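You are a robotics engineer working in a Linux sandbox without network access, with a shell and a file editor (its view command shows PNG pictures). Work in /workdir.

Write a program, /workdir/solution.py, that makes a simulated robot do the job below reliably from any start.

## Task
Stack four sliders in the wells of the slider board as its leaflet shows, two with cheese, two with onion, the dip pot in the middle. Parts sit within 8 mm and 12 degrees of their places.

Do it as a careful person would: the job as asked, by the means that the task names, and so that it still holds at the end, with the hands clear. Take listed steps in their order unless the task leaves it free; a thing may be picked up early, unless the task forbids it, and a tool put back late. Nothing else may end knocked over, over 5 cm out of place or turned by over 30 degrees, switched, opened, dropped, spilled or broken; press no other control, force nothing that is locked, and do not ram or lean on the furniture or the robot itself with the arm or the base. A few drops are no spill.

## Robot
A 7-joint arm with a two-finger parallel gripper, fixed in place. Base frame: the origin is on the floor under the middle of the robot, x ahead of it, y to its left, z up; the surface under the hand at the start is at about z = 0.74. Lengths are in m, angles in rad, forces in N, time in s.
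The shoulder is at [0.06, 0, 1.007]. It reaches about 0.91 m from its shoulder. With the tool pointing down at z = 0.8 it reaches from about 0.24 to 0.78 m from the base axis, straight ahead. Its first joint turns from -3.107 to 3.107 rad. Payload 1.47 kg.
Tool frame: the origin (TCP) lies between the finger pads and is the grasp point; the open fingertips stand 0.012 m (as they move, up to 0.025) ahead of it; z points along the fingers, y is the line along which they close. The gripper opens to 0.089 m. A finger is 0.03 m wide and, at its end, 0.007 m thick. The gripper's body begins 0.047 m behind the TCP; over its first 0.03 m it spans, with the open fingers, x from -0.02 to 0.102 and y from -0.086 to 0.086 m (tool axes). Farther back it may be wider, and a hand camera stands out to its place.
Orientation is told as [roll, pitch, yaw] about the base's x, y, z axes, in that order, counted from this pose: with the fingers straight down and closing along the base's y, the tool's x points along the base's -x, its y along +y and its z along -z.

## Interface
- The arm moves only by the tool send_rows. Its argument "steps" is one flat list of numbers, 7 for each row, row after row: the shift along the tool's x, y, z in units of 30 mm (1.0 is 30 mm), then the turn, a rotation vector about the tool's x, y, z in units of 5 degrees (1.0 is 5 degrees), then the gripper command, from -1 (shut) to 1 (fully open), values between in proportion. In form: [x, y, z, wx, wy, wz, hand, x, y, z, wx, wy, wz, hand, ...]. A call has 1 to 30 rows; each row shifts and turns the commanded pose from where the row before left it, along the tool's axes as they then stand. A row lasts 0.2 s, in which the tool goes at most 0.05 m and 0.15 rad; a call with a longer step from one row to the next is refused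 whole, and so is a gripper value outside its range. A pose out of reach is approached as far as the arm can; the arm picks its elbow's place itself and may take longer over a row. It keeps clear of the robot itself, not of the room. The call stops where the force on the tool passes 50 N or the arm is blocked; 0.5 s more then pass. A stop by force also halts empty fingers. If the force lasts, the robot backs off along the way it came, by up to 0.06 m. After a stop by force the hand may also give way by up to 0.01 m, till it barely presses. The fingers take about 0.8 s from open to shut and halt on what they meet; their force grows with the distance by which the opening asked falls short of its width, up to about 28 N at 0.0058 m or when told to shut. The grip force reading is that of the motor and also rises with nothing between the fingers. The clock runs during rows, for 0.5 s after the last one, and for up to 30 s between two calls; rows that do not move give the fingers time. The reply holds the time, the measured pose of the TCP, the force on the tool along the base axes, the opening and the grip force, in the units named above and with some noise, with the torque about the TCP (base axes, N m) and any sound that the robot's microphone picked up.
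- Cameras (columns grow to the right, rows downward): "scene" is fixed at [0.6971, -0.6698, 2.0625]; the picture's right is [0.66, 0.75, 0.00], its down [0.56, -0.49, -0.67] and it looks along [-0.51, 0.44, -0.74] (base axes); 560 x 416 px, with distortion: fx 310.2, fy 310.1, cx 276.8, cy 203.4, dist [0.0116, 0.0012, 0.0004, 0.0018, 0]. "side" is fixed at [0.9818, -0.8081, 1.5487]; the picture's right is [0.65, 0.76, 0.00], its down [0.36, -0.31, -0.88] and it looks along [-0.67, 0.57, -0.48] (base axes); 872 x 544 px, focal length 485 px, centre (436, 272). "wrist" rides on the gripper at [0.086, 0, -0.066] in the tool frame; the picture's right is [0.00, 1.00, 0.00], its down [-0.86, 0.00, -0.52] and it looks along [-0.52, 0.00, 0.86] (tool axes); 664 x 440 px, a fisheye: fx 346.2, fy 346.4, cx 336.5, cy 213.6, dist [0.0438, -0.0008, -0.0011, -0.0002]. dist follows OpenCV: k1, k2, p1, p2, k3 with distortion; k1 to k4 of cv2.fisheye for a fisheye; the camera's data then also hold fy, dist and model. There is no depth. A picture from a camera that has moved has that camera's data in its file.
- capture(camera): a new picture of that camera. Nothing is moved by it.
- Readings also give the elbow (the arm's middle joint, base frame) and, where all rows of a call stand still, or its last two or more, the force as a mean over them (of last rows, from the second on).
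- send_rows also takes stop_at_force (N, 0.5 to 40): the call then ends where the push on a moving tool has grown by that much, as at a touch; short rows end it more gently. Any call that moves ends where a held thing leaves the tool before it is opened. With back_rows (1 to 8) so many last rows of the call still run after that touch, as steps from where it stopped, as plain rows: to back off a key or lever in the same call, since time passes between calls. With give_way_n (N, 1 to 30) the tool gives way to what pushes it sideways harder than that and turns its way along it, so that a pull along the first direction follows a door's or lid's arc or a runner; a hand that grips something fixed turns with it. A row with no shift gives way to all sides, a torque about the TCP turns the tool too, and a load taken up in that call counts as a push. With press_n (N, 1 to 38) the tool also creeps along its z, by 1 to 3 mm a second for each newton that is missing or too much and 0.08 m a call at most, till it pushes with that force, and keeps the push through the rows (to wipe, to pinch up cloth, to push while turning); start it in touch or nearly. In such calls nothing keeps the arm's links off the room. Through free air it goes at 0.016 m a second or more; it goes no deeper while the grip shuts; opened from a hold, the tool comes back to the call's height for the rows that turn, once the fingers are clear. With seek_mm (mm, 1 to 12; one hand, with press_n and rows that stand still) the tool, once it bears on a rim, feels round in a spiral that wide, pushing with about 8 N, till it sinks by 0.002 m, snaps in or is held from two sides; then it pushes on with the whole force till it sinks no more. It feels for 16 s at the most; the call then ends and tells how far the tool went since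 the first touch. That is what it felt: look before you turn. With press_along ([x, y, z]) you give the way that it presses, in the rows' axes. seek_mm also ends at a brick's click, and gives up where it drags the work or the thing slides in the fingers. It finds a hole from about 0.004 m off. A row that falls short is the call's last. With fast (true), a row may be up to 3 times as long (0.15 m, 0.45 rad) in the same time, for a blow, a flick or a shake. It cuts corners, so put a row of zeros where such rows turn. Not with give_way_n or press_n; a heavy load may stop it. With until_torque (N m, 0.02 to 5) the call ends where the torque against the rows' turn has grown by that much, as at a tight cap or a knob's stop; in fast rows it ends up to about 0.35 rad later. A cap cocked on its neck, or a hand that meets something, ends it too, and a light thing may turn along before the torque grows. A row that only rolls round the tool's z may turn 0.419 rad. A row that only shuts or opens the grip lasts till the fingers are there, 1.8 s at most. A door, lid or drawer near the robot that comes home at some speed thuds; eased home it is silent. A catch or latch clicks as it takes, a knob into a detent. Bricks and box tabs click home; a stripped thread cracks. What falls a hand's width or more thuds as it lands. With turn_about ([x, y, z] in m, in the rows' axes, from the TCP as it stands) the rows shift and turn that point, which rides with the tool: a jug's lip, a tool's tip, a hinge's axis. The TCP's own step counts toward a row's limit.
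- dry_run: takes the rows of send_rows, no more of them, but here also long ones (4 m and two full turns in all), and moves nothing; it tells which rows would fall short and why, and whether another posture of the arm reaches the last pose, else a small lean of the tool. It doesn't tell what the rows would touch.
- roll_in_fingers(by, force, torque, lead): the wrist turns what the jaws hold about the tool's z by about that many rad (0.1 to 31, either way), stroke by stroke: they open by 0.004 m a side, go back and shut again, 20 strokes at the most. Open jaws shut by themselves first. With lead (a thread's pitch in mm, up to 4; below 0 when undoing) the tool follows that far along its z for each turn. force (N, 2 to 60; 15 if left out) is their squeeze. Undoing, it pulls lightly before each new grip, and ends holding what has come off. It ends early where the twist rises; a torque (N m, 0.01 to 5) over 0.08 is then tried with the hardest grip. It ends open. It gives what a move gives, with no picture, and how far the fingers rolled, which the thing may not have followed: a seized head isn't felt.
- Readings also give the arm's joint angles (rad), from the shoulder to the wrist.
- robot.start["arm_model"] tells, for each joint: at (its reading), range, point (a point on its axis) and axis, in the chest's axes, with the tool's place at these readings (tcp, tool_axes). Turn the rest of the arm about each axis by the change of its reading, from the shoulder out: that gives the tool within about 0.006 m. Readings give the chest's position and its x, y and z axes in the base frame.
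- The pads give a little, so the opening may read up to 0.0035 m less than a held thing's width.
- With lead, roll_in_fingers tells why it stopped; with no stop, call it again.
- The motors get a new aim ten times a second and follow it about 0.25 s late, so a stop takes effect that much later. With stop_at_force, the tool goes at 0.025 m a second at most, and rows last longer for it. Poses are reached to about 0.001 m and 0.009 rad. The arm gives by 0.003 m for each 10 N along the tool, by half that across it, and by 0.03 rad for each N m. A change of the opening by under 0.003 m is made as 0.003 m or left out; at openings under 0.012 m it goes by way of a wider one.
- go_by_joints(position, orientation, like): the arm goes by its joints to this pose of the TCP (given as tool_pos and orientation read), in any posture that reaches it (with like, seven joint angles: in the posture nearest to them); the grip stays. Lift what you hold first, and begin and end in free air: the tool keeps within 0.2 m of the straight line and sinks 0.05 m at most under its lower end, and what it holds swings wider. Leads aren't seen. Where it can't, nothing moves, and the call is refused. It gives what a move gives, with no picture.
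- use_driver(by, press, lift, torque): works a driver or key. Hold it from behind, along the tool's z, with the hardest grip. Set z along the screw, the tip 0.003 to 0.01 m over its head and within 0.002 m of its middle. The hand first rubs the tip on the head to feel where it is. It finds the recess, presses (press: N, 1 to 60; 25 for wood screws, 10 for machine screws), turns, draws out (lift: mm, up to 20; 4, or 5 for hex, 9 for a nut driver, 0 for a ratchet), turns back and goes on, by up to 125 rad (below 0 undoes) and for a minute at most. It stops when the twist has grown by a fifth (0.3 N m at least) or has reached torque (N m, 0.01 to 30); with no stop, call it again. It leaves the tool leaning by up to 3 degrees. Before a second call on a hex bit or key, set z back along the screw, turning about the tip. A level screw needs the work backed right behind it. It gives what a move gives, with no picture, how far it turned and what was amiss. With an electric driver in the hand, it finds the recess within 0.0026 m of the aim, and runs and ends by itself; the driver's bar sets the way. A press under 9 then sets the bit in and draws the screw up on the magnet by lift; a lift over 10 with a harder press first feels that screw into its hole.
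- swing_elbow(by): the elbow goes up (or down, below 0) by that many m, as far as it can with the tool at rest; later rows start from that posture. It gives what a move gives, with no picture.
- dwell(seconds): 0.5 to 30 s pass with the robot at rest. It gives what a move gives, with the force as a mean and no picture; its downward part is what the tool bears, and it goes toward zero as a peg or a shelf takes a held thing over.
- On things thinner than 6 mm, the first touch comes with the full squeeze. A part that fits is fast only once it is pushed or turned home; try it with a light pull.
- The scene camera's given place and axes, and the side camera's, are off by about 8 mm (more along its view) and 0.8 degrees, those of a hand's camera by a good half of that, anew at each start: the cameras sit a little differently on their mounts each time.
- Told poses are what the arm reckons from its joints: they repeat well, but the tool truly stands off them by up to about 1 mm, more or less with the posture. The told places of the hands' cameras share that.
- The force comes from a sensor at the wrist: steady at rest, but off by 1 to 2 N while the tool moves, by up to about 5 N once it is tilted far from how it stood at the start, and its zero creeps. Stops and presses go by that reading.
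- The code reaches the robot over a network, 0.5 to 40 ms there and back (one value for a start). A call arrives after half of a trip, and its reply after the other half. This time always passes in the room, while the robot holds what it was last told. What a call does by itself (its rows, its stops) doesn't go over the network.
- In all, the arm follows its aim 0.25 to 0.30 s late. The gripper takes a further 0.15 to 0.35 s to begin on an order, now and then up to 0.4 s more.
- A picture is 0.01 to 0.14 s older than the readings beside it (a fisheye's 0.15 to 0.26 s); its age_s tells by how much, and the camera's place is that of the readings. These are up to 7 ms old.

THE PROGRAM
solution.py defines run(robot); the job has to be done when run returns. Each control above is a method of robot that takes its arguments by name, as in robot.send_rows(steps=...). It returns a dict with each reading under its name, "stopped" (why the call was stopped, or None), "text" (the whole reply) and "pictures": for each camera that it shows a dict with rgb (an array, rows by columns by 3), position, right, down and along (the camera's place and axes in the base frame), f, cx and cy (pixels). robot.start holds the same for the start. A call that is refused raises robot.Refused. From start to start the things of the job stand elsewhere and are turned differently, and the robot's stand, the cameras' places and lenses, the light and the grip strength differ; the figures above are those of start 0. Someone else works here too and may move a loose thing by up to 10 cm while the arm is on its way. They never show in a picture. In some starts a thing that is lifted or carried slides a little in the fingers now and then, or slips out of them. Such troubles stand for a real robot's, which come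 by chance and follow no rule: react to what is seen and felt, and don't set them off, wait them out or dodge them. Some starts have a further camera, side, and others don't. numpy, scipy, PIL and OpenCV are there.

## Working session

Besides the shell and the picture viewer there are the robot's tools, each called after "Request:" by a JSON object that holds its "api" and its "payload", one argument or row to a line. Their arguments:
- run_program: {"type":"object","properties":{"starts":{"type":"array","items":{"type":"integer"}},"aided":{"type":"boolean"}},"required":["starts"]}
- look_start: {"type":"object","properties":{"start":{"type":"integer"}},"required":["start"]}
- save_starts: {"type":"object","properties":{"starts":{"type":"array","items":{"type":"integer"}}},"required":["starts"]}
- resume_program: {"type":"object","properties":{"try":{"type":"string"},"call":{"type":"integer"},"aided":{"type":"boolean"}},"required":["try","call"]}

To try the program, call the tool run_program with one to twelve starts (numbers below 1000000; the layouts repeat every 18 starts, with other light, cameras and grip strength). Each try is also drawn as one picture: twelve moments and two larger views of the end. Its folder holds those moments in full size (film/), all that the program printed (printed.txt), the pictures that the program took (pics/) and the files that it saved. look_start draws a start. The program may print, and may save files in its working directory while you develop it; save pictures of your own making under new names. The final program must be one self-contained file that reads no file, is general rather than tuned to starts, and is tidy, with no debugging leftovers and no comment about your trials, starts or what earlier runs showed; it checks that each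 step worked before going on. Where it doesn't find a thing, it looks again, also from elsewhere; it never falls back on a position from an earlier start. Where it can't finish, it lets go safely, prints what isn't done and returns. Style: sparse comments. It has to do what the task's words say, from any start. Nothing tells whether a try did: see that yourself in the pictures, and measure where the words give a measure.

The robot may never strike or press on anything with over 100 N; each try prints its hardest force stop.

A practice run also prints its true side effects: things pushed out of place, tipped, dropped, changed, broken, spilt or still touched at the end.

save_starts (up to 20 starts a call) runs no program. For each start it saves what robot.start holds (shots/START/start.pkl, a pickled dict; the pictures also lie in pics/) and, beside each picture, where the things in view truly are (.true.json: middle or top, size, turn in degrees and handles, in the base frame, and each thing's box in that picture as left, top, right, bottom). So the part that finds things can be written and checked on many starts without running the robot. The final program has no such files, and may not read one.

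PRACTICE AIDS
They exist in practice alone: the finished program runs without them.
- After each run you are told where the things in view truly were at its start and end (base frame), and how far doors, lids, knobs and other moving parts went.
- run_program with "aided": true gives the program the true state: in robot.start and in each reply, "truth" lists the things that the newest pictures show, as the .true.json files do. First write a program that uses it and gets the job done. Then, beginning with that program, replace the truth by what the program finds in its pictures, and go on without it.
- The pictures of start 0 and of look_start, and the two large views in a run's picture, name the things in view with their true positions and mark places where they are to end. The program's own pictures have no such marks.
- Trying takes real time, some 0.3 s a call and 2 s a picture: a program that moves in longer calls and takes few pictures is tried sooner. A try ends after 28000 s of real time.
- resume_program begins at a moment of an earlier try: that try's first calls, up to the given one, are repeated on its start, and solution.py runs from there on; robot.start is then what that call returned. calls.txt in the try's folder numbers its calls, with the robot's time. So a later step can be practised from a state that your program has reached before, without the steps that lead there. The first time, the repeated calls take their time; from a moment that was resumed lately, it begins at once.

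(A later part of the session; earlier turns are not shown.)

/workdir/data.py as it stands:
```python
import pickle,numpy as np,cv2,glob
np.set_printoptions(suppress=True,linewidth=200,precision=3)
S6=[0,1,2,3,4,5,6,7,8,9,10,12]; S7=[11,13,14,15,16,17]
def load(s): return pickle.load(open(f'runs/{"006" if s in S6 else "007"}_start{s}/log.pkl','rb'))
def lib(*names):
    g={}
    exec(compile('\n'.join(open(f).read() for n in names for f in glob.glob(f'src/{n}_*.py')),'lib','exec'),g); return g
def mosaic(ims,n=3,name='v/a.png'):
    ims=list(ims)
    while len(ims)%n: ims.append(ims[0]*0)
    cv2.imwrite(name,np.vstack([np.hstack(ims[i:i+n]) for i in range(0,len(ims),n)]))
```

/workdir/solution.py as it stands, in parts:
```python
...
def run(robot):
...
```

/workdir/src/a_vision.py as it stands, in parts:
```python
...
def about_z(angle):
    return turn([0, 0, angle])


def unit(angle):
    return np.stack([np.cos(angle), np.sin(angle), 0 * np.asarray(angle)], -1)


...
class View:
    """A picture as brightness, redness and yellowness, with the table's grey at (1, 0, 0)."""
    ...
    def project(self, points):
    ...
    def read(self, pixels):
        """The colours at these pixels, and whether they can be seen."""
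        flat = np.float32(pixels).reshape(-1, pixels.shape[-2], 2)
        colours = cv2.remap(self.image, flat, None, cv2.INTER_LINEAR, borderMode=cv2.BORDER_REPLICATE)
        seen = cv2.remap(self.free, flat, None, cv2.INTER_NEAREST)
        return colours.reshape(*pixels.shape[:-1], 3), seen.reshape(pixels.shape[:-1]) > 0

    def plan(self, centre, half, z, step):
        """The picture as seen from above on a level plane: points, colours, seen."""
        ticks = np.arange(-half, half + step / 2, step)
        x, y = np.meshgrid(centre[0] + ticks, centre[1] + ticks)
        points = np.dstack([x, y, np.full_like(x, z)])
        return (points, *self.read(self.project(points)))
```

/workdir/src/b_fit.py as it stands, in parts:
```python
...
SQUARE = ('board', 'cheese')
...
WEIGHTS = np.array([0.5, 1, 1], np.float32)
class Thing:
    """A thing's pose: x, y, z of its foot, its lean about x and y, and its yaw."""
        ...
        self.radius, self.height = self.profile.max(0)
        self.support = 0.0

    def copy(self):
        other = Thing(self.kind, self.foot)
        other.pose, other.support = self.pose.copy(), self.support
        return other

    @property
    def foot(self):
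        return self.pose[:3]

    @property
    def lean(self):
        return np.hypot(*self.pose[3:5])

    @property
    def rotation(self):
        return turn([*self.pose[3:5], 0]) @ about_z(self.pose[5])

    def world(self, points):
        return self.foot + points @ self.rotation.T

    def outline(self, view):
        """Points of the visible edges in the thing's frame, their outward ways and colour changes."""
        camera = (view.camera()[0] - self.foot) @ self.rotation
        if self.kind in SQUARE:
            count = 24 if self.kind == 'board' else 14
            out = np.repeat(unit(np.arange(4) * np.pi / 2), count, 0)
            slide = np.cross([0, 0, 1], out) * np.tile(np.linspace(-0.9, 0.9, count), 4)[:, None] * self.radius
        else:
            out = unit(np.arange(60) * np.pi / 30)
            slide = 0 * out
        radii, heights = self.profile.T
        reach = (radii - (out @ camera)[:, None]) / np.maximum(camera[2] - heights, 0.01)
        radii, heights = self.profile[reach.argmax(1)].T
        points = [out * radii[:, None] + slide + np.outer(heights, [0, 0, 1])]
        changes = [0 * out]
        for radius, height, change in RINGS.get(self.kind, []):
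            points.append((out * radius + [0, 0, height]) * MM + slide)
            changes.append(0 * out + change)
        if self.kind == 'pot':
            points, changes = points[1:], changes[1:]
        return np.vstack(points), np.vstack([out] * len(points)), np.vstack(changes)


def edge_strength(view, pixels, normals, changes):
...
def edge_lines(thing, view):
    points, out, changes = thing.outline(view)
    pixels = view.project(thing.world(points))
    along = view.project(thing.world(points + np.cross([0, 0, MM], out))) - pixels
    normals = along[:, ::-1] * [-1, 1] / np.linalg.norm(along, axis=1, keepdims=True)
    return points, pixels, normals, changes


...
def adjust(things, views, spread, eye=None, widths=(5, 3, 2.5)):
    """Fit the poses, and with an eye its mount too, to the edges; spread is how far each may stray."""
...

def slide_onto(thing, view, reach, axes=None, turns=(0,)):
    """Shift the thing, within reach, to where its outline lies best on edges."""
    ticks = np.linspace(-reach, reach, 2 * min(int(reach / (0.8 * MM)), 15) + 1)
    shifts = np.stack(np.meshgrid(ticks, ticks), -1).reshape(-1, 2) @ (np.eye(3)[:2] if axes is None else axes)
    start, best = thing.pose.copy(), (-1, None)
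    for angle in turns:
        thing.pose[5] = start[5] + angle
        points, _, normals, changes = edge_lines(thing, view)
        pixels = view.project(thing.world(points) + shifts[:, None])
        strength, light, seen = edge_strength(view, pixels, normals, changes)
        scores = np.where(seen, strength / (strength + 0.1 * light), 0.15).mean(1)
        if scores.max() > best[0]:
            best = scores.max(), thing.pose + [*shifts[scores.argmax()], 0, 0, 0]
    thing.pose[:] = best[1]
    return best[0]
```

```bash
cd /workdir; ls runs/003_start0/pics | head -20; python - <<'E'
from data import *
a=cv2.imread('runs/010_start3/pics/000_side.png'); b=cv2.imread('runs/010_start3/pics/000_wrist.png'); print(a.shape,b.shape)
fs=sorted(glob.glob('runs/003_start0/pics/*wrist.png')); ims=[cv2.imread(f) for f in fs]; mosaic(ims[:6],3,'v/b.png'); print(fs)
E
```

```text
000_scene.json
000_scene.png
000_side.json
000_side.png
000_wrist.json
000_wrist.png
003_wrist.json
003_wrist.png
007_wrist.json
007_wrist.png
010_wrist.json
010_wrist.png
014_wrist.json
014_wrist.png
017_wrist.json
017_wrist.png
021_wrist.json
021_wrist.png
024_wrist.json
024_wrist.png
(544, 872, 3) (440, 664, 3)
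['runs/003_start0/pics/000_wrist.png', 'runs/003_start0/pics/003_wrist.png', 'runs/003_start0/pics/007_wrist.png', 'runs/003_start0/pics/010_wrist.png', 'runs/003_start0/pics/014_wrist.png', 'runs/003_start0/pics/017_wrist.png', 'runs/003_start0/pics/021_wrist.png', 'runs/003_start0/pics/024_wrist.png', 'runs/003_start0/pics/028_wrist.png']
```

View /workdir/runs/010_start3/pics/000_side.png

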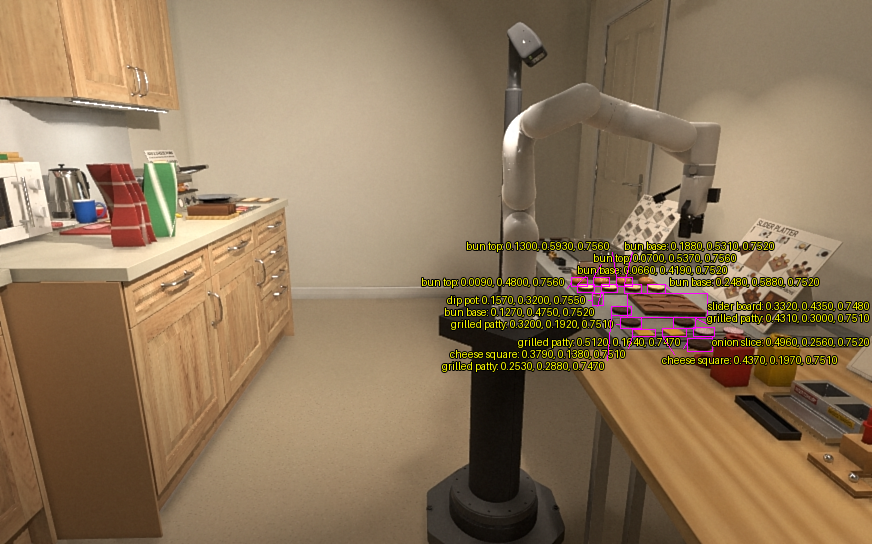

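View /workdir/v/b.png

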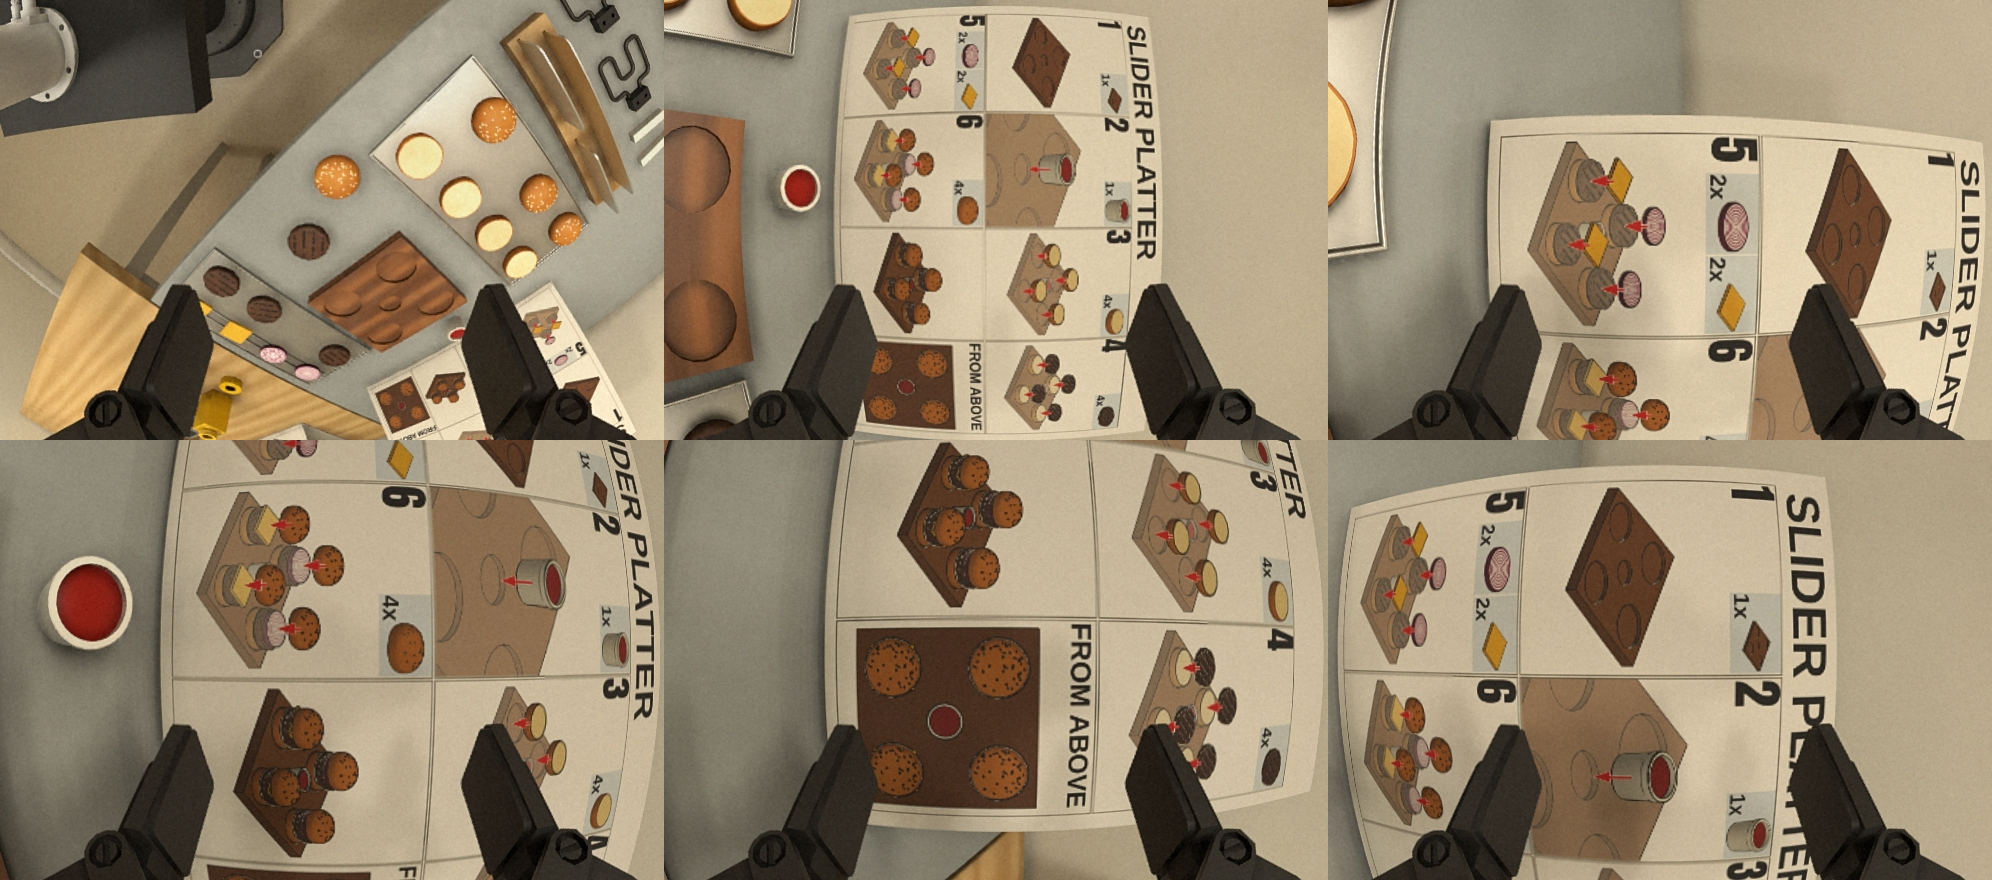

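```bash
cd /workdir; python - <<'E'
from data import *
import json
globals().update(lib('a','b'))
for s in range(18):
    t=json.load(open(glob.glob(f'shots/{s}/pics/*scene.true.json')[0])); t=t if isinstance(t,list) else t.get('things',t)
    print(s,t[0].get('centre',t[0]),t[0].get('yaw'),end='; ')
print(t[0]); print(t[1])
cal=pickle.load(open('cal.pkl','rb')); ims=[]
for s in S6:
    L=load(s); eye=Eye(L[0]['pic'],L[0]['p'],L[0]['R']); eye.error[:]=cal[s][2]; l=L[2]; v=View(l['pic'],eye,l['p'],l['R'],l['w'])
    b=Thing('board',[0,0,0]); b.pose[:]=cal[s][3]
    g=np.linspace(-.1,.1,160); x,y=np.meshgrid(g,-g); uv=v.project(b.world(np.dstack([x,y,0*x+.017])))
    im=cv2.remap(l['pic']['rgb'][:,:,::-1].copy(),np.float32(uv),None,1); cv2.putText(im,f"{s} {np.degrees(b.pose[5]):.0f}",(4,16),0,0.55,(0,255,0),1); ims.append(im)
mosaic(ims,6)
E
```

```text
0 [0.455, 0.466, 0.748] -46.0; 1 [0.261, 0.573, 0.748] -55.0; 2 [0.377, 0.546, 0.748] -45.0; 3 [0.332, 0.435, 0.748] -141.0; 4 [0.257, 0.51, 0.748] -53.0; 5 [0.371, 0.467, 0.748] -53.0; 6 [0.344, 0.529, 0.748] -56.0; 7 [0.373, 0.5, 0.748] -52.0; 8 [0.282, 0.598, 0.748] -47.0; 9 [0.451, 0.493, 0.748] 132.0; 10 [0.311, 0.562, 0.748] -52.0; 11 [0.366, 0.451, 0.748] -48.0; 12 [0.308, 0.556, 0.748] -47.0; 13 [0.354, 0.45, 0.748] -48.0; 14 [0.428, 0.526, 0.748] -43.0; 15 [0.458, 0.561, 0.748] -46.0; 16 [0.419, 0.43, 0.748] -41.0; 17 [0.287, 0.528, 0.748] -47.0; {'name': 'slider board', 'centre': [0.287, 0.528, 0.748], 'size': [0.18, 0.18, 0.017], 'yaw': -47.0, 'tilt': 0, 'foot_top_z': [0.74, 0.757], 'box': [395, 203, 445, 222]}
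{'name': 'dip pot', 'centre': [0.157, 0.424, 0.755], 'size': [0.036, 0.036, 0.03], 'yaw': 34.0, 'tilt': 0, 'foot_top_z': [0.74, 0.77], 'box': [385, 208, 391, 215]}
```

View /workdir/v/a.png

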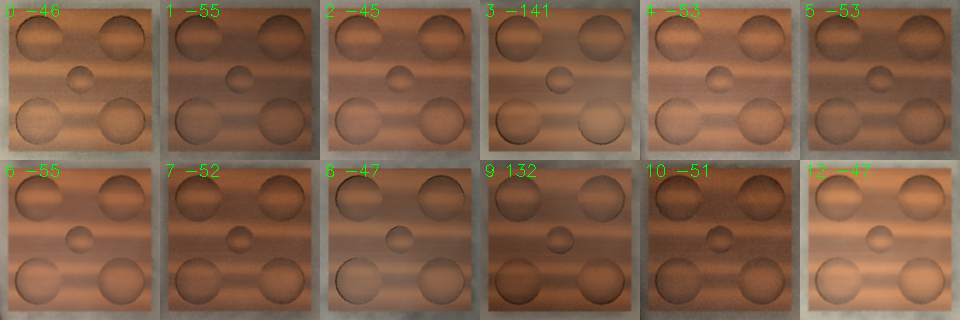

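```bash
cd /workdir; cat > src/c_find.py <<'E'


# Hue in degrees, saturation and brightness, each from and to.
COLOURS = {
    'board': ((17, 37), (0.2, 0.65), (0.3, 1.1)),
    'pot': ((-15, 14), (0.4, 9), (0.08, 1.1)),
    'base': ((52, 120), (0.14, 0.45), (0.5, 9)),
    'patty': ((8, 34), (0.13, 0.6), (0.1, 0.68)),
    'cheese': ((53, 90), (0.44, 1.2), (0.35, 9)),
    'onion': ((-75, 5), (0.04, 0.5), (0.45, 9)),
    'top': ((32, 52), (0.48, 1.0), (0.28, 1.4)),
}


def coloured(colours, kind):
    light, red, yellow = np.moveaxis(colours, -1, 0)
    values = np.degrees(np.arctan2(yellow, red)), np.hypot(red, yellow) / np.maximum(light, 0.05), light
    return np.all([(low <= value) & (value <= high) for value, (low, high) in zip(values, COLOURS[kind])], 0)


def face(thing, view):
    """Which shares of the thing's upper face can be seen, and have its colour."""
    x, y = np.meshgrid(*[np.linspace(-0.7, 0.7, 28) * thing.radius] * 2)
    height = thing.height * (0.85 if thing.kind in ('top', 'pot') else 1)
    colours, seen = view.read(view.project(thing.world(np.dstack([x, y, 0 * x + height]))))
    right = coloured(cv2.blur(colours, (5, 5)), thing.kind)
    return seen.mean(), (right & seen).sum() / max(seen.sum(), 1)


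def mean_under(kernel, image, seen):
    kernel = np.float32(kernel / kernel.sum())
    share = cv2.filter2D(np.float32(seen), -1, kernel, borderType=cv2.BORDER_CONSTANT)
    total = cv2.filter2D(np.float32(image * seen[..., None]), -1, kernel, borderType=cv2.BORDER_CONSTANT)
    return total / np.maximum(share, 0.05)[..., None], share


def spot_board(view):
    """The best brown square of the board's size within the arm's reach, or None."""
    step, best = 0.005, (0.5, None)
    board = Thing('board', [0, 0, TABLE])
    points, colours, seen = view.plan([0, 0], 0.9, TABLE + board.height, step)
    wood = np.float32(coloured(colours, 'board') & seen)
    x, y = np.meshgrid(*[np.arange(-31, 32) * step] * 2)
    for yaw in np.radians(np.arange(0, 90, 5)):
        size = np.maximum(abs(x * np.cos(yaw) + y * np.sin(yaw)), abs(y * np.cos(yaw) - x * np.sin(yaw)))
        inside, around = size < board.radius, (size > board.radius) & (size < board.radius + 0.02)
        scores = cv2.filter2D(wood, -1, np.float32(inside / inside.sum() - around / around.sum()))
        if scores.max() > best[0]:
            best = scores.max(), Thing('board', [*points.reshape(-1, 3)[scores.argmax(), :2], TABLE], yaw)
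    return best[1]


def spot_parts(view, kinds):
    """Blots of a part's colour and size that stand out from their ground: kind and a point on the line of sight."""
    step = 0.002
    points, colours, seen = view.plan(view.camera()[0], 0.34, TABLE + 0.017, step)
    smooth = cv2.GaussianBlur(colours, (0, 0), 1.2)
    distance = np.hypot(*np.meshgrid(*[np.arange(-22, 23) * step] * 2))
    for kind in kinds:
        radius = Thing(kind, [0, 0, 0]).radius * (0.85 if kind == 'pot' else 1)
        inner, share = mean_under(distance < 0.85 * radius, np.dstack([colours, coloured(smooth, kind)]), seen)
        outer, _ = mean_under(abs(distance / radius - 1.25) < 0.15, colours, seen)
        contrast = np.linalg.norm((inner[..., :3] - outer) * WEIGHTS, axis=-1)
        scores = np.float32((share > 0.8) * (inner[..., 3] > 0.55) * inner[..., 3] * contrast)
        for point in points[(scores > 0.04) & (scores == cv2.dilate(scores, np.ones((15, 15))))]:
            yield kind, point


def freedom(kind, across, height, lean=0.0):
    return [across, across, height, lean, lean, 0.15 * (kind in SQUARE)]


def is_there(thing, views):
    faces = np.array([face(thing, view) for view in views])
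    return thing.support > 0.55 and faces[:, 0] @ faces[:, 1] > 0.5 * max(faces[:, 0].sum(), 0.5)


def follow(thing, view, reach, height=0.003, lean=0.0):
    """The thing as this view shows it, if it is within reach of where it is expected."""
    thing = thing.copy()
    slide_onto(thing, view, reach, np.radians([-10, -5, 0, 5, 10]) if thing.kind == 'cheese' else [0])
    adjust([thing], [view], freedom(thing.kind, 0.003, height, lean))
    return thing if is_there(thing, [view]) else None


def settle_pose(thing, views, height, widths=(5, 3, 2.5)):
    """Fit a part to several views; it is taken to lie level unless it clearly leans."""
    leaning = thing.copy()
    adjust([leaning], views, freedom(thing.kind, 0.005, height, 0.15), widths=(8, 6, *widths))
    thing.pose[3:5] = 0
    adjust([thing], views, freedom(thing.kind, 0.005, height), widths=widths)
    return leaning if leaning.lean > 0.08 and leaning.support > thing.support + 0.06 else thing


def find_parts(views, kinds, board):
    found = []
    blots = [(view, *blot) for view in views for blot in spot_parts(view, kinds)]
    for view, kind, point in sorted(blots, key=lambda blot: np.linalg.norm(blot[2] - blot[0].camera()[0])):
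        camera, guesses = view.camera()[0], []
        pixel = view.project(point)
        if any(other.kind == kind and np.linalg.norm(view.project(other.top) - pixel) < 15 for other in found):
            continue
        for level in (0.004, 0.015, 0.028, 0.042, 0.055) if board.distance(point) < 0.05 else (0.004, 0.015):
            thing = Thing(kind, [0, 0, TABLE + level])
            share = (camera[2] - thing.foot[2] - 0.7 * thing.height) / (camera[2] - point[2])
            thing.foot[:2] = (camera + share * (point - camera))[:2]
            score = slide_onto(thing, view, 0.009, np.radians(np.arange(0, 90, 7.5)) if kind == 'cheese' else [0])
            guesses.append((score, thing))
        fits = []
        for _, thing in sorted(guesses, key=lambda guess: -guess[0])[:3]:
            showing = [other for other in views if face(thing, other)[0] > 0.8
                       and np.linalg.norm((other.camera()[0] - thing.foot)[:2]) < 0.3]
            showing = sorted(showing, key=lambda other: np.linalg.norm(other.camera()[0] - thing.foot))[:3]
            if showing:
                thing = settle_pose(thing, showing, 0.008, (6, 4, 3, 2.5))
                if is_there(thing, showing) and thing.foot[2] > TABLE - 0.006:
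                    fits.append(thing)
        if fits:
            thing = max(fits, key=lambda fit: fit.support)
            if not any(thing.coincides(other) for other in found):
                found.append(thing)
    return found
E
python - <<'E'
s=open('/workdir/src/b_fit.py').read()
s=s.replace("""def slide_onto(thing, view, reach, axes=None, turns=(0,)):""","def slide_onto(thing, view, reach, turns):")
s=s.replace("@ (np.eye(3)[:2] if axes is None else axes)","@ np.eye(3)[:2]")
s=s.replace("""    def outline(self, view):""","""    def distance(self, points):
        \"\"\"How far points lie outside the thing, as seen from above.\"\"\"
        local = (np.asarray(points) - self.foot) @ about_z(self.pose[5])[:, :2]
        if self.kind not in SQUARE:
            return np.linalg.norm(local, axis=-1) - self.radius
        beyond = abs(local) - self.radius
        return np.linalg.norm(np.maximum(beyond, 0), axis=-1) + np.minimum(beyond.max(-1), 0)

    def coincides(self, other):
        apart = other.foot - self.foot
        return self.kind == other.kind and np.hypot(*apart[:2]) < 0.02 and abs(apart[2]) < max(0.6 * self.height, 0.006)

    def outline(self, view):""")
s=s.replace("""    @property
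    def lean(self):""","""    @property
    def top(self):
        return self.foot + [0, 0, self.height]

    @property
    def lean(self):""")
open('/workdir/src/b_fit.py','w').write(s)
E
cat > t5.py <<'E'
from data import *
import time,collections
globals().update(lib('a','b','c'))
K={'dip pot':'pot','bun base':'base','grilled patty':'patty','cheese square':'cheese','onion slice':'onion','bun top':'top','slider board':'board'}
for s in range(18):
    st=pickle.load(open(f'shots/{s}/start.pkl','rb')); import json
    t=json.load(open(f'shots/{s}/pics/000_scene.true.json')); t=t if isinstance(t,list) else t['things']
    t0=time.time(); b=spot_board(View(st['pictures']['scene']))
    print(s,None if b is None else ((b.foot-t[0]['centre'])[:2]*1000).round(),end='; ')
print(time.time()-t0)
cal=pickle.load(open('cal.pkl','rb'))
for s in S6:
    L=load(s); eye=Eye(L[0]['pic'],L[0]['p'],L[0]['R']); V=[View(l['pic'],eye,l['p'],l['R'],l['w']) for l in L]
    tb=L[0]['truth'][0]
    bs=[spot_board(v) for v in V[:4]]; print(s,[None if b is None else ((b.foot-tb['centre'])[:2]*1000).round().tolist() for b in bs])
    eye.error[:]=cal[s][2];V=[View(l['pic'],eye,l['p'],l['R'],l['w']) for l in L]; b=Thing('board',[0,0,0]); b.pose[:]=cal[s][3]
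    t0=time.time(); F=find_parts(V[:4],['pot','base','patty','cheese','onion','top'],b); 
    T=L[2]['truth'][1:]; E=[]; extra=[]
    for f in F:
        m=[t for t in T if K[t['name']]==f.kind and np.hypot(*(f.foot-t['centre'])[:2])<0.01]
        if m: E.append([*(f.foot-m[0]['centre'])[:2]*1000,(f.foot[2]-m[0]['foot_top_z'][0])*1000,np.degrees(f.lean),f.support]); T=[t for t in T if t is not m[0]]
        else: extra.append((f.kind,f.foot.round(3).tolist(),round(float(f.support),2)))
    E=np.array(E); print('   %.1fs'%(time.time()-t0),len(F),'max',abs(E).max(0)[:4],'minsup %.2f'%E[:,4].min(),'missing',[(t['name'],t['centre']) for t in T],'extra',extra)
E
python t5.py
```

```text
0 [10.  4.]; 1 [ 4. 12.]; 2 [-7. 34.]; 3 [  8. -40.]; 4 [ -7. -15.]; 5 [-6. -2.]; 6 [-44.  41.]; 7 [ 17. -10.]; 8 [ 3. 17.]; 9 [29. 22.]; 10 [-11.  23.]; 11 [-21.  64.]; 12 [ -8. -31.]; 13 [ -9. -40.]; 14 [12.  4.]; 15 [-8. -1.]; 16 [ 16. -25.]; 17 [13. 47.]; 0.385573148727417
0 [[-5.0, -1.0], [-5.0, 4.0], [-5.0, -1.0], [-5.0, 4.0]]
   13.6s 18 max [1.537 0.863 2.484 0.   ] minsup 0.87 missing [] extra [('onion', [0.649, 0.329, 0.748], 0.92), ('top', [0.323, 0.731, 0.742], 0.97), ('cheese', [0.719, 0.164, 0.758], 0.57)]
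1 [[-1.0, -3.0], [-1.0, -3.0], [4.0, -3.0], [4.0, -3.0]]
   10.3s 15 max [1.068 2.093 4.084 0.   ] minsup 0.76 missing [('bun base', [0.203, 0.757, 0.752])] extra [('onion', [0.487, 0.441, 0.749], 0.92)]
2 [[-7.0, 4.0], [-7.0, 4.0], [-7.0, 4.0], [-2.0, 4.0]]
   9.2s 18 max [2.485 1.134 3.207 0.   ] minsup 0.73 missing [] extra [('onion', [0.615, 0.424, 0.75], 0.87), ('top', [0.227, 0.753, 0.744], 0.97), ('cheese', [0.652, 0.234, 0.756], 0.58)]
3 [[-7.0, 0.0], [-7.0, 0.0], [-2.0, -5.0], [3.0, -10.0]]
   9.9s 17 max [1.973 1.293 2.674 0.   ] minsup 0.79 missing [] extra [('onion', [0.554, 0.315, 0.749], 0.92), ('top', [0.191, 0.649, 0.744], 0.97)]
4 [[3.0, 0.0], [3.0, 0.0], [3.0, 0.0], [3.0, 0.0]]
   9.5s 17 max [ 8.415  2.659 10.11   5.115] minsup 0.80 missing [] extra [('onion', [0.542, 0.42, 0.752], 0.9), ('cheese', [0.588, 0.229, 0.744], 0.62)]
5 [[-1.0, -2.0], [-6.0, -2.0], [-1.0, -2.0], [-1.0, -2.0]]
   16.0s 19 max [1.513 1.548 4.265 0.   ] minsup 0.66 missing [] extra [('onion', [0.593, 0.338, 0.75], 0.9), ('top', [0.249, 0.696, 0.743], 0.95), ('patty', [0.443, 0.455, 0.753], 0.57), ('patty', [0.636, 0.479, 0.758], 0.57)]
6 [[-4.0, 6.0], [-4.0, 1.0], [-4.0, 6.0], [1.0, 1.0]]
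   10.5s 19 max [1.089 1.124 2.18  0.   ] minsup 0.78 missing [] extra [('onion', [0.62, 0.433, 0.747], 0.91), ('top', [0.22, 0.759, 0.742], 0.98), ('cheese', [0.777, 0.133, 0.746], 0.55), ('cheese', [0.792, 0.151, 0.753], 0.63)]
7 [[-3.0, 0.0], [2.0, 5.0], [2.0, 5.0], [-3.0, 5.0]]
   10.9s 18 max [0.908 1.64  2.342 0.   ] minsup 0.88 missing [] extra [('onion', [0.601, 0.349, 0.749], 0.91), ('top', [0.251, 0.73, 0.742], 0.97), ('cheese', [0.652, 0.164, 0.755], 0.6)]
8 [[8.0, -8.0], [-2.0, -3.0], [-7.0, -3.0], [-12.0, 2.0]]
   14.4s 22 max [1.968 2.781 4.971 0.   ] minsup 0.80 missing [] extra [('onion', [0.484, 0.456, 0.75], 0.93), ('top', [0.128, 0.799, 0.744], 0.96), ('patty', [0.468, 0.688, 0.743], 0.61), ('patty', [0.285, 0.671, 0.751], 0.72), ('cheese', [0.605, 0.249, 0.756], 0.57), ('cheese', [0.638, 0.247, 0.755], 0.56), ('cheese', [0.547, 0.266, 0.756], 0.55)]
9 [[-1.0, 2.0], [4.0, -8.0], [4.0, -3.0], [-1.0, 2.0]]
   10.6s 18 max [1.192 0.885 2.485 0.   ] minsup 0.83 missing [] extra [('onion', [0.676, 0.34, 0.749], 0.92), ('top', [0.293, 0.688, 0.743], 0.96), ('cheese', [0.721, 0.163, 0.757], 0.55)]
10 [[-6.0, -2.0], [-6.0, -2.0], [-1.0, -2.0], [-1.0, 3.0]]
   15.9s 21 max [1.879 1.265 2.094 0.   ] minsup 0.85 missing [] extra [('onion', [0.542, 0.446, 0.75], 0.92), ('top', [0.159, 0.756, 0.743], 0.97), ('cheese', [0.645, 0.182, 0.744], 0.57), ('cheese', [0.67, 0.169, 0.738], 0.59), ('cheese', [0.671, 0.207, 0.744], 0.61), ('cheese', [0.689, 0.188, 0.743], 0.6)]
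12 [[2.0, -1.0], [-3.0, -1.0], [2.0, -1.0], [2.0, -1.0]]
   8.9s 16 max [1.506 1.322 2.743 0.   ] minsup 0.80 missing [('bun base', [0.275, 0.756, 0.752])] extra [('onion', [0.554, 0.468, 0.749], 0.89), ('cheese', [0.615, 0.27, 0.756], 0.56)]
```

```bash
cd /workdir; cat > t6.py <<'E'
from data import *
import time,collections
globals().update(lib('a','b','c'))
K={'dip pot':'pot','bun base':'base','grilled patty':'patty','cheese square':'cheese','onion slice':'onion','bun top':'top','slider board':'board'}
cal=pickle.load(open('cal.pkl','rb')); acc=collections.defaultdict(list); nb=collections.Counter()
def feats(f,V):
    vs=sorted([v for v in V if face(f,v)[0]>0.8],key=lambda v:np.linalg.norm(v.camera()[0]-f.foot))[:1]; v=vs[0]
    P,px,n,ch=edge_lines(f,v); st,li,seen=edge_strength(v,px,n,ch); e=(st/li)[seen]
    a=unit(np.arange(40)*np.pi/20)*f.radius
    ci=v.read(v.project(f.world(a*0.75+[0,0,f.height*.8])))[0]; P=P[:len(P)//(1+len(RINGS.get(f.kind,[]))-(f.kind=='pot'))]
    co=v.read(v.project(f.world(P*[1.25,1.25,1])))[0]
    return [f.support,np.percentile(e,25),np.median(e),face(f,v)[1],np.median(ci[:,0])/np.median(co[:,0]),coloured(co,f.kind).mean()]
for s in S6:
    L=load(s); eye=Eye(L[0]['pic'],L[0]['p'],L[0]['R']); eye.error[:]=cal[s][2];V=[View(l['pic'],eye,l['p'],l['R'],l['w']) for l in L]; b=Thing('board',[0,0,0]); b.pose[:]=cal[s][3]
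    for v in V[:4]: nb.update(k for k,_ in spot_parts(v,list(K.values())[:6]))
    F=find_parts(V[:4],['pot','base','patty','cheese','onion','top'],b); T=L[2]['truth'][1:]
    for f in F:
        ok=any(K[t['name']]==f.kind and np.hypot(*(f.foot-t['centre'])[:2])<0.012 for t in T) or f.kind in('top','onion')
        acc[f.kind,ok].append(feats(f,V[:4]))
print(nb,'support q25 q50 colour Lratio ringcol')
for k in sorted(acc):
    e=np.array(acc[k]); print(k,len(e),e.min(0),np.median(e,0),e.max(0))
E
python t6.py
```

```text
Counter({'base': 607, 'patty': 517, 'top': 183, 'cheese': 161, 'pot': 112, 'onion': 63}) support q25 q50 colour Lratio ringcol
('base', True) 46 [0.665 0.005 0.098 0.995 0.762 0.   ] [0.875 0.082 0.168 1.    1.037 0.   ] [0.963 0.174 0.213 1.    1.646 0.217]
('cheese', False) 15 [0.552 0.011 0.081 0.589 0.855 0.071] [0.575 0.032 0.12  0.777 1.138 0.339] [0.635 0.075 0.173 0.996 1.419 0.571]
('cheese', True) 24 [0.911 0.122 0.184 1.    0.732 0.   ] [0.957 0.139 0.208 1.    0.798 0.   ] [0.983 0.191 0.26  1.    1.141 0.   ]
('onion', True) 24 [0.87  0.08  0.118 0.99  0.923 0.   ] [0.916 0.136 0.16  1.    1.027 0.   ] [0.948 0.177 0.202 1.    1.42  0.   ]
('patty', False) 4 [0.568 0.017 0.034 0.372 0.663 0.317] [0.59  0.032 0.067 0.582 0.891 0.408] [0.715 0.056 0.088 0.823 1.2   0.733]
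('patty', True) 48 [0.903 0.175 0.195 0.974 0.286 0.   ] [0.962 0.261 0.292 1.    0.388 0.   ] [0.984 0.395 0.428 1.    0.565 0.2  ]
('pot', True) 12 [0.92  0.134 0.169 0.741 0.53  0.   ] [0.958 0.164 0.225 0.795 0.69  0.   ] [0.984 0.196 0.28  0.889 0.904 0.2  ]
('top', True) 45 [0.923 0.238 0.255 0.866 0.475 0.   ] [0.965 0.3   0.334 0.945 0.586 0.   ] [0.986 0.383 0.423 0.982 0.935 0.117]
```

```bash
cd /workdir; python - <<'E'
s=open('/workdir/src/c_find.py').read()
s=s.replace("""        inner, share = mean_under(distance < 0.85 * radius, np.dstack([colours, coloured(smooth, kind)]), seen)
        outer, _ = mean_under(abs(distance / radius - 1.25) < 0.15, colours, seen)
        contrast = np.linalg.norm((inner[..., :3] - outer) * WEIGHTS, axis=-1)
        scores = np.float32((share > 0.8) * (inner[..., 3] > 0.55) * inner[..., 3] * contrast)
        for point in points[(scores > 0.04) & (scores == cv2.dilate(scores, np.ones((15, 15))))]:
            yield kind, point
""","""        layers = np.dstack([colours, coloured(smooth, kind)])
        inner, share = mean_under(distance < 0.85 * radius, layers, seen)
        outer, _ = mean_under(abs(distance / radius - 1.3) < 0.15, layers, seen)
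        contrast = np.linalg.norm((inner - outer)[..., :3] * WEIGHTS, axis=-1)
        apart = inner[..., 3] - outer[..., 3] > 0.4
        if kind == 'patty':
            apart |= inner[..., 0] < 0.75 * outer[..., 0]
        scores = np.float32((share > 0.8) * (inner[..., 3] > 0.55) * inner[..., 3] * contrast)
        for point in points[apart & (scores > 0.04) & (scores == cv2.dilate(scores, np.ones((15, 15))))]:
            yield kind, point
""")
s=s.replace("""    return thing.support > 0.55 and faces[:, 0] @ faces[:, 1] > 0.5 * max(faces[:, 0].sum(), 0.5)""",
"""    enough = 0.6 if thing.kind in ('base', 'board') else 0.68
    return thing.support > enough and faces[:, 0] @ faces[:, 1] > 0.55 * max(faces[:, 0].sum(), 0.5)""")
s=s.replace("""            guesses.append((score, thing))
""","""            if score > 0.4 and face(thing, view)[1] > 0.5:
                guesses.append((score, thing))
""")
open('/workdir/src/c_find.py','w').write(s)
E
python t5.py | tail -n +2| grep -v "^[0-9]* \[\["; python - <<'E'
import cProfile,pstats
from data import *
globals().update(lib('a','b','c'))
cal=pickle.load(open('cal.pkl','rb'));s=8
L=load(s); eye=Eye(L[0]['pic'],L[0]['p'],L[0]['R']); eye.error[:]=cal[s][2];V=[View(l['pic'],eye,l['p'],l['R'],l['w']) for l in L]; b=Thing('board',[0,0,0]); b.pose[:]=cal[s][3]
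cProfile.run("find_parts(V[:4],['pot','base','patty','cheese','onion','top'],b)",'/tmp/p'); pstats.Stats('/tmp/p').sort_stats('cumtime').print_stats(9)
E
```

```text
   4.2s 17 max [1.537 0.863 2.484 0.   ] minsup 0.87 missing [] extra [('onion', [0.649, 0.329, 0.748], 0.92), ('top', [0.323, 0.731, 0.742], 0.97)]
   3.9s 15 max [1.068 2.093 4.084 0.   ] minsup 0.76 missing [('bun base', [0.203, 0.757, 0.752])] extra [('onion', [0.487, 0.441, 0.749], 0.92)]
   3.8s 17 max [2.487 1.105 3.196 0.   ] minsup 0.73 missing [] extra [('onion', [0.615, 0.424, 0.75], 0.87), ('top', [0.227, 0.753, 0.744], 0.97)]
   4.3s 17 max [2.013 1.293 2.747 0.   ] minsup 0.79 missing [] extra [('onion', [0.554, 0.314, 0.749], 0.92), ('top', [0.191, 0.649, 0.744], 0.97)]
   3.6s 16 max [7.649 1.938 9.276 0.   ] minsup 0.80 missing [] extra [('onion', [0.542, 0.42, 0.752], 0.9)]
   4.1s 17 max [1.513 1.548 4.265 0.   ] minsup 0.66 missing [] extra [('onion', [0.593, 0.338, 0.75], 0.9), ('top', [0.249, 0.696, 0.743], 0.95)]
   4.5s 17 max [1.089 1.137 2.18  0.   ] minsup 0.78 missing [] extra [('onion', [0.62, 0.433, 0.747], 0.91), ('top', [0.22, 0.759, 0.742], 0.98)]
   4.9s 17 max [0.908 1.642 2.386 0.   ] minsup 0.88 missing [] extra [('onion', [0.601, 0.349, 0.749], 0.91), ('top', [0.251, 0.73, 0.742], 0.97)]
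   4.6s 17 max [1.968 2.781 4.971 0.   ] minsup 0.80 missing [] extra [('onion', [0.484, 0.456, 0.75], 0.93), ('top', [0.128, 0.799, 0.744], 0.96)]
   4.1s 17 max [1.197 0.885 2.485 0.   ] minsup 0.83 missing [] extra [('onion', [0.676, 0.34, 0.749], 0.92), ('top', [0.293, 0.688, 0.743], 0.96)]
   6.4s 17 max [1.823 1.265 2.094 0.   ] minsup 0.85 missing [] extra [('onion', [0.542, 0.446, 0.75], 0.92), ('top', [0.159, 0.756, 0.743], 0.97)]
   4.5s 15 max [1.506 1.322 2.743 0.   ] minsup 0.80 missing [('bun base', [0.275, 0.756, 0.752])] extra [('onion', [0.554, 0.468, 0.749], 0.89)]
Thu Dec 24 04:51:13 2026    /tmp/p

         848743 function calls in 5.896 seconds

   Ordered by: cumulative time
   List reduced from 180 to 9 due to restriction <9>

   ncalls  tottime  percall  cumtime  percall filename:lineno(function)
        1    0.000    0.000    5.896    5.896 {built-in method builtins.exec}
        1    0.000    0.000    5.896    5.896 <string>:1(<module>)
        1    0.008    0.008    5.896    5.896 lib:373(find_parts)
      159    0.277    0.002    2.688    0.017 lib:258(slide_onto)
       98    0.058    0.001    1.782    0.018 lib:326(spot_parts)
     1117    0.390    0.000    1.588    0.001 lib:187(edge_strength)
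       48    0.066    0.001    1.555    0.032 lib:303(mean_under)
       96    1.488    0.016    1.488    0.016 {filter2D}
     7383    0.773    0.000    1.264    0.000 lib:61(project)
```

```bash
cd /workdir; cat > t7.py <<'E'
from data import *
globals().update(lib('a','b','c'))
cal=pickle.load(open('cal.pkl','rb')); ims=[]
for s in S6:
    L=load(s); eye=Eye(L[0]['pic'],L[0]['p'],L[0]['R']); eye.error[:]=cal[s][2]
    c=cal[s][3][:3]; a=(cal[s][3][5]-np.pi/4+np.pi/4)%(np.pi/2)
    v_,u_=np.meshgrid(np.arange(330,-420,-1.25)*MM,np.arange(300,-330,-1.25)*MM)
    P=c+u_[...,None]*unit(a)+v_[...,None]*unit(a+np.pi/2); out=np.zeros((*u_.shape,3),np.uint8); best=np.full(u_.shape,9.)
    for l in L:
        v=View(l['pic'],eye,l['p'],l['R'],l['w']); uv=v.project(P); _,seen=v.read(uv); cam=v.camera()[0]
        d=np.linalg.norm((P-cam)[...,:2],axis=-1)/(cam[2]-.74)+(l['tag'] not in('over','search'))*0.6+~seen*99
        im=cv2.remap(l['pic']['rgb'][:,:,::-1].copy(),np.float32(uv),None,1); k=d<best; out[k]=im[k]; best[k]=d[k]
    for u in (0,100,200): cv2.line(out,(0,int((300-u)/1.25)),(600,int((300-u)/1.25)),(0,255,0),1)
    for w in (-300,-200): cv2.line(out,(int((330-w)/1.25),0),(int((330-w)/1.25),600),(0,255,0),1)
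    cv2.putText(out,f"{s}",(4,16),0,0.55,(0,255,0),1); ims.append(cv2.resize(out,None,fx=.8,fy=.8,interpolation=cv2.INTER_AREA))
mosaic(ims,4)
E
python t7.py
```

```text
(no output)
```

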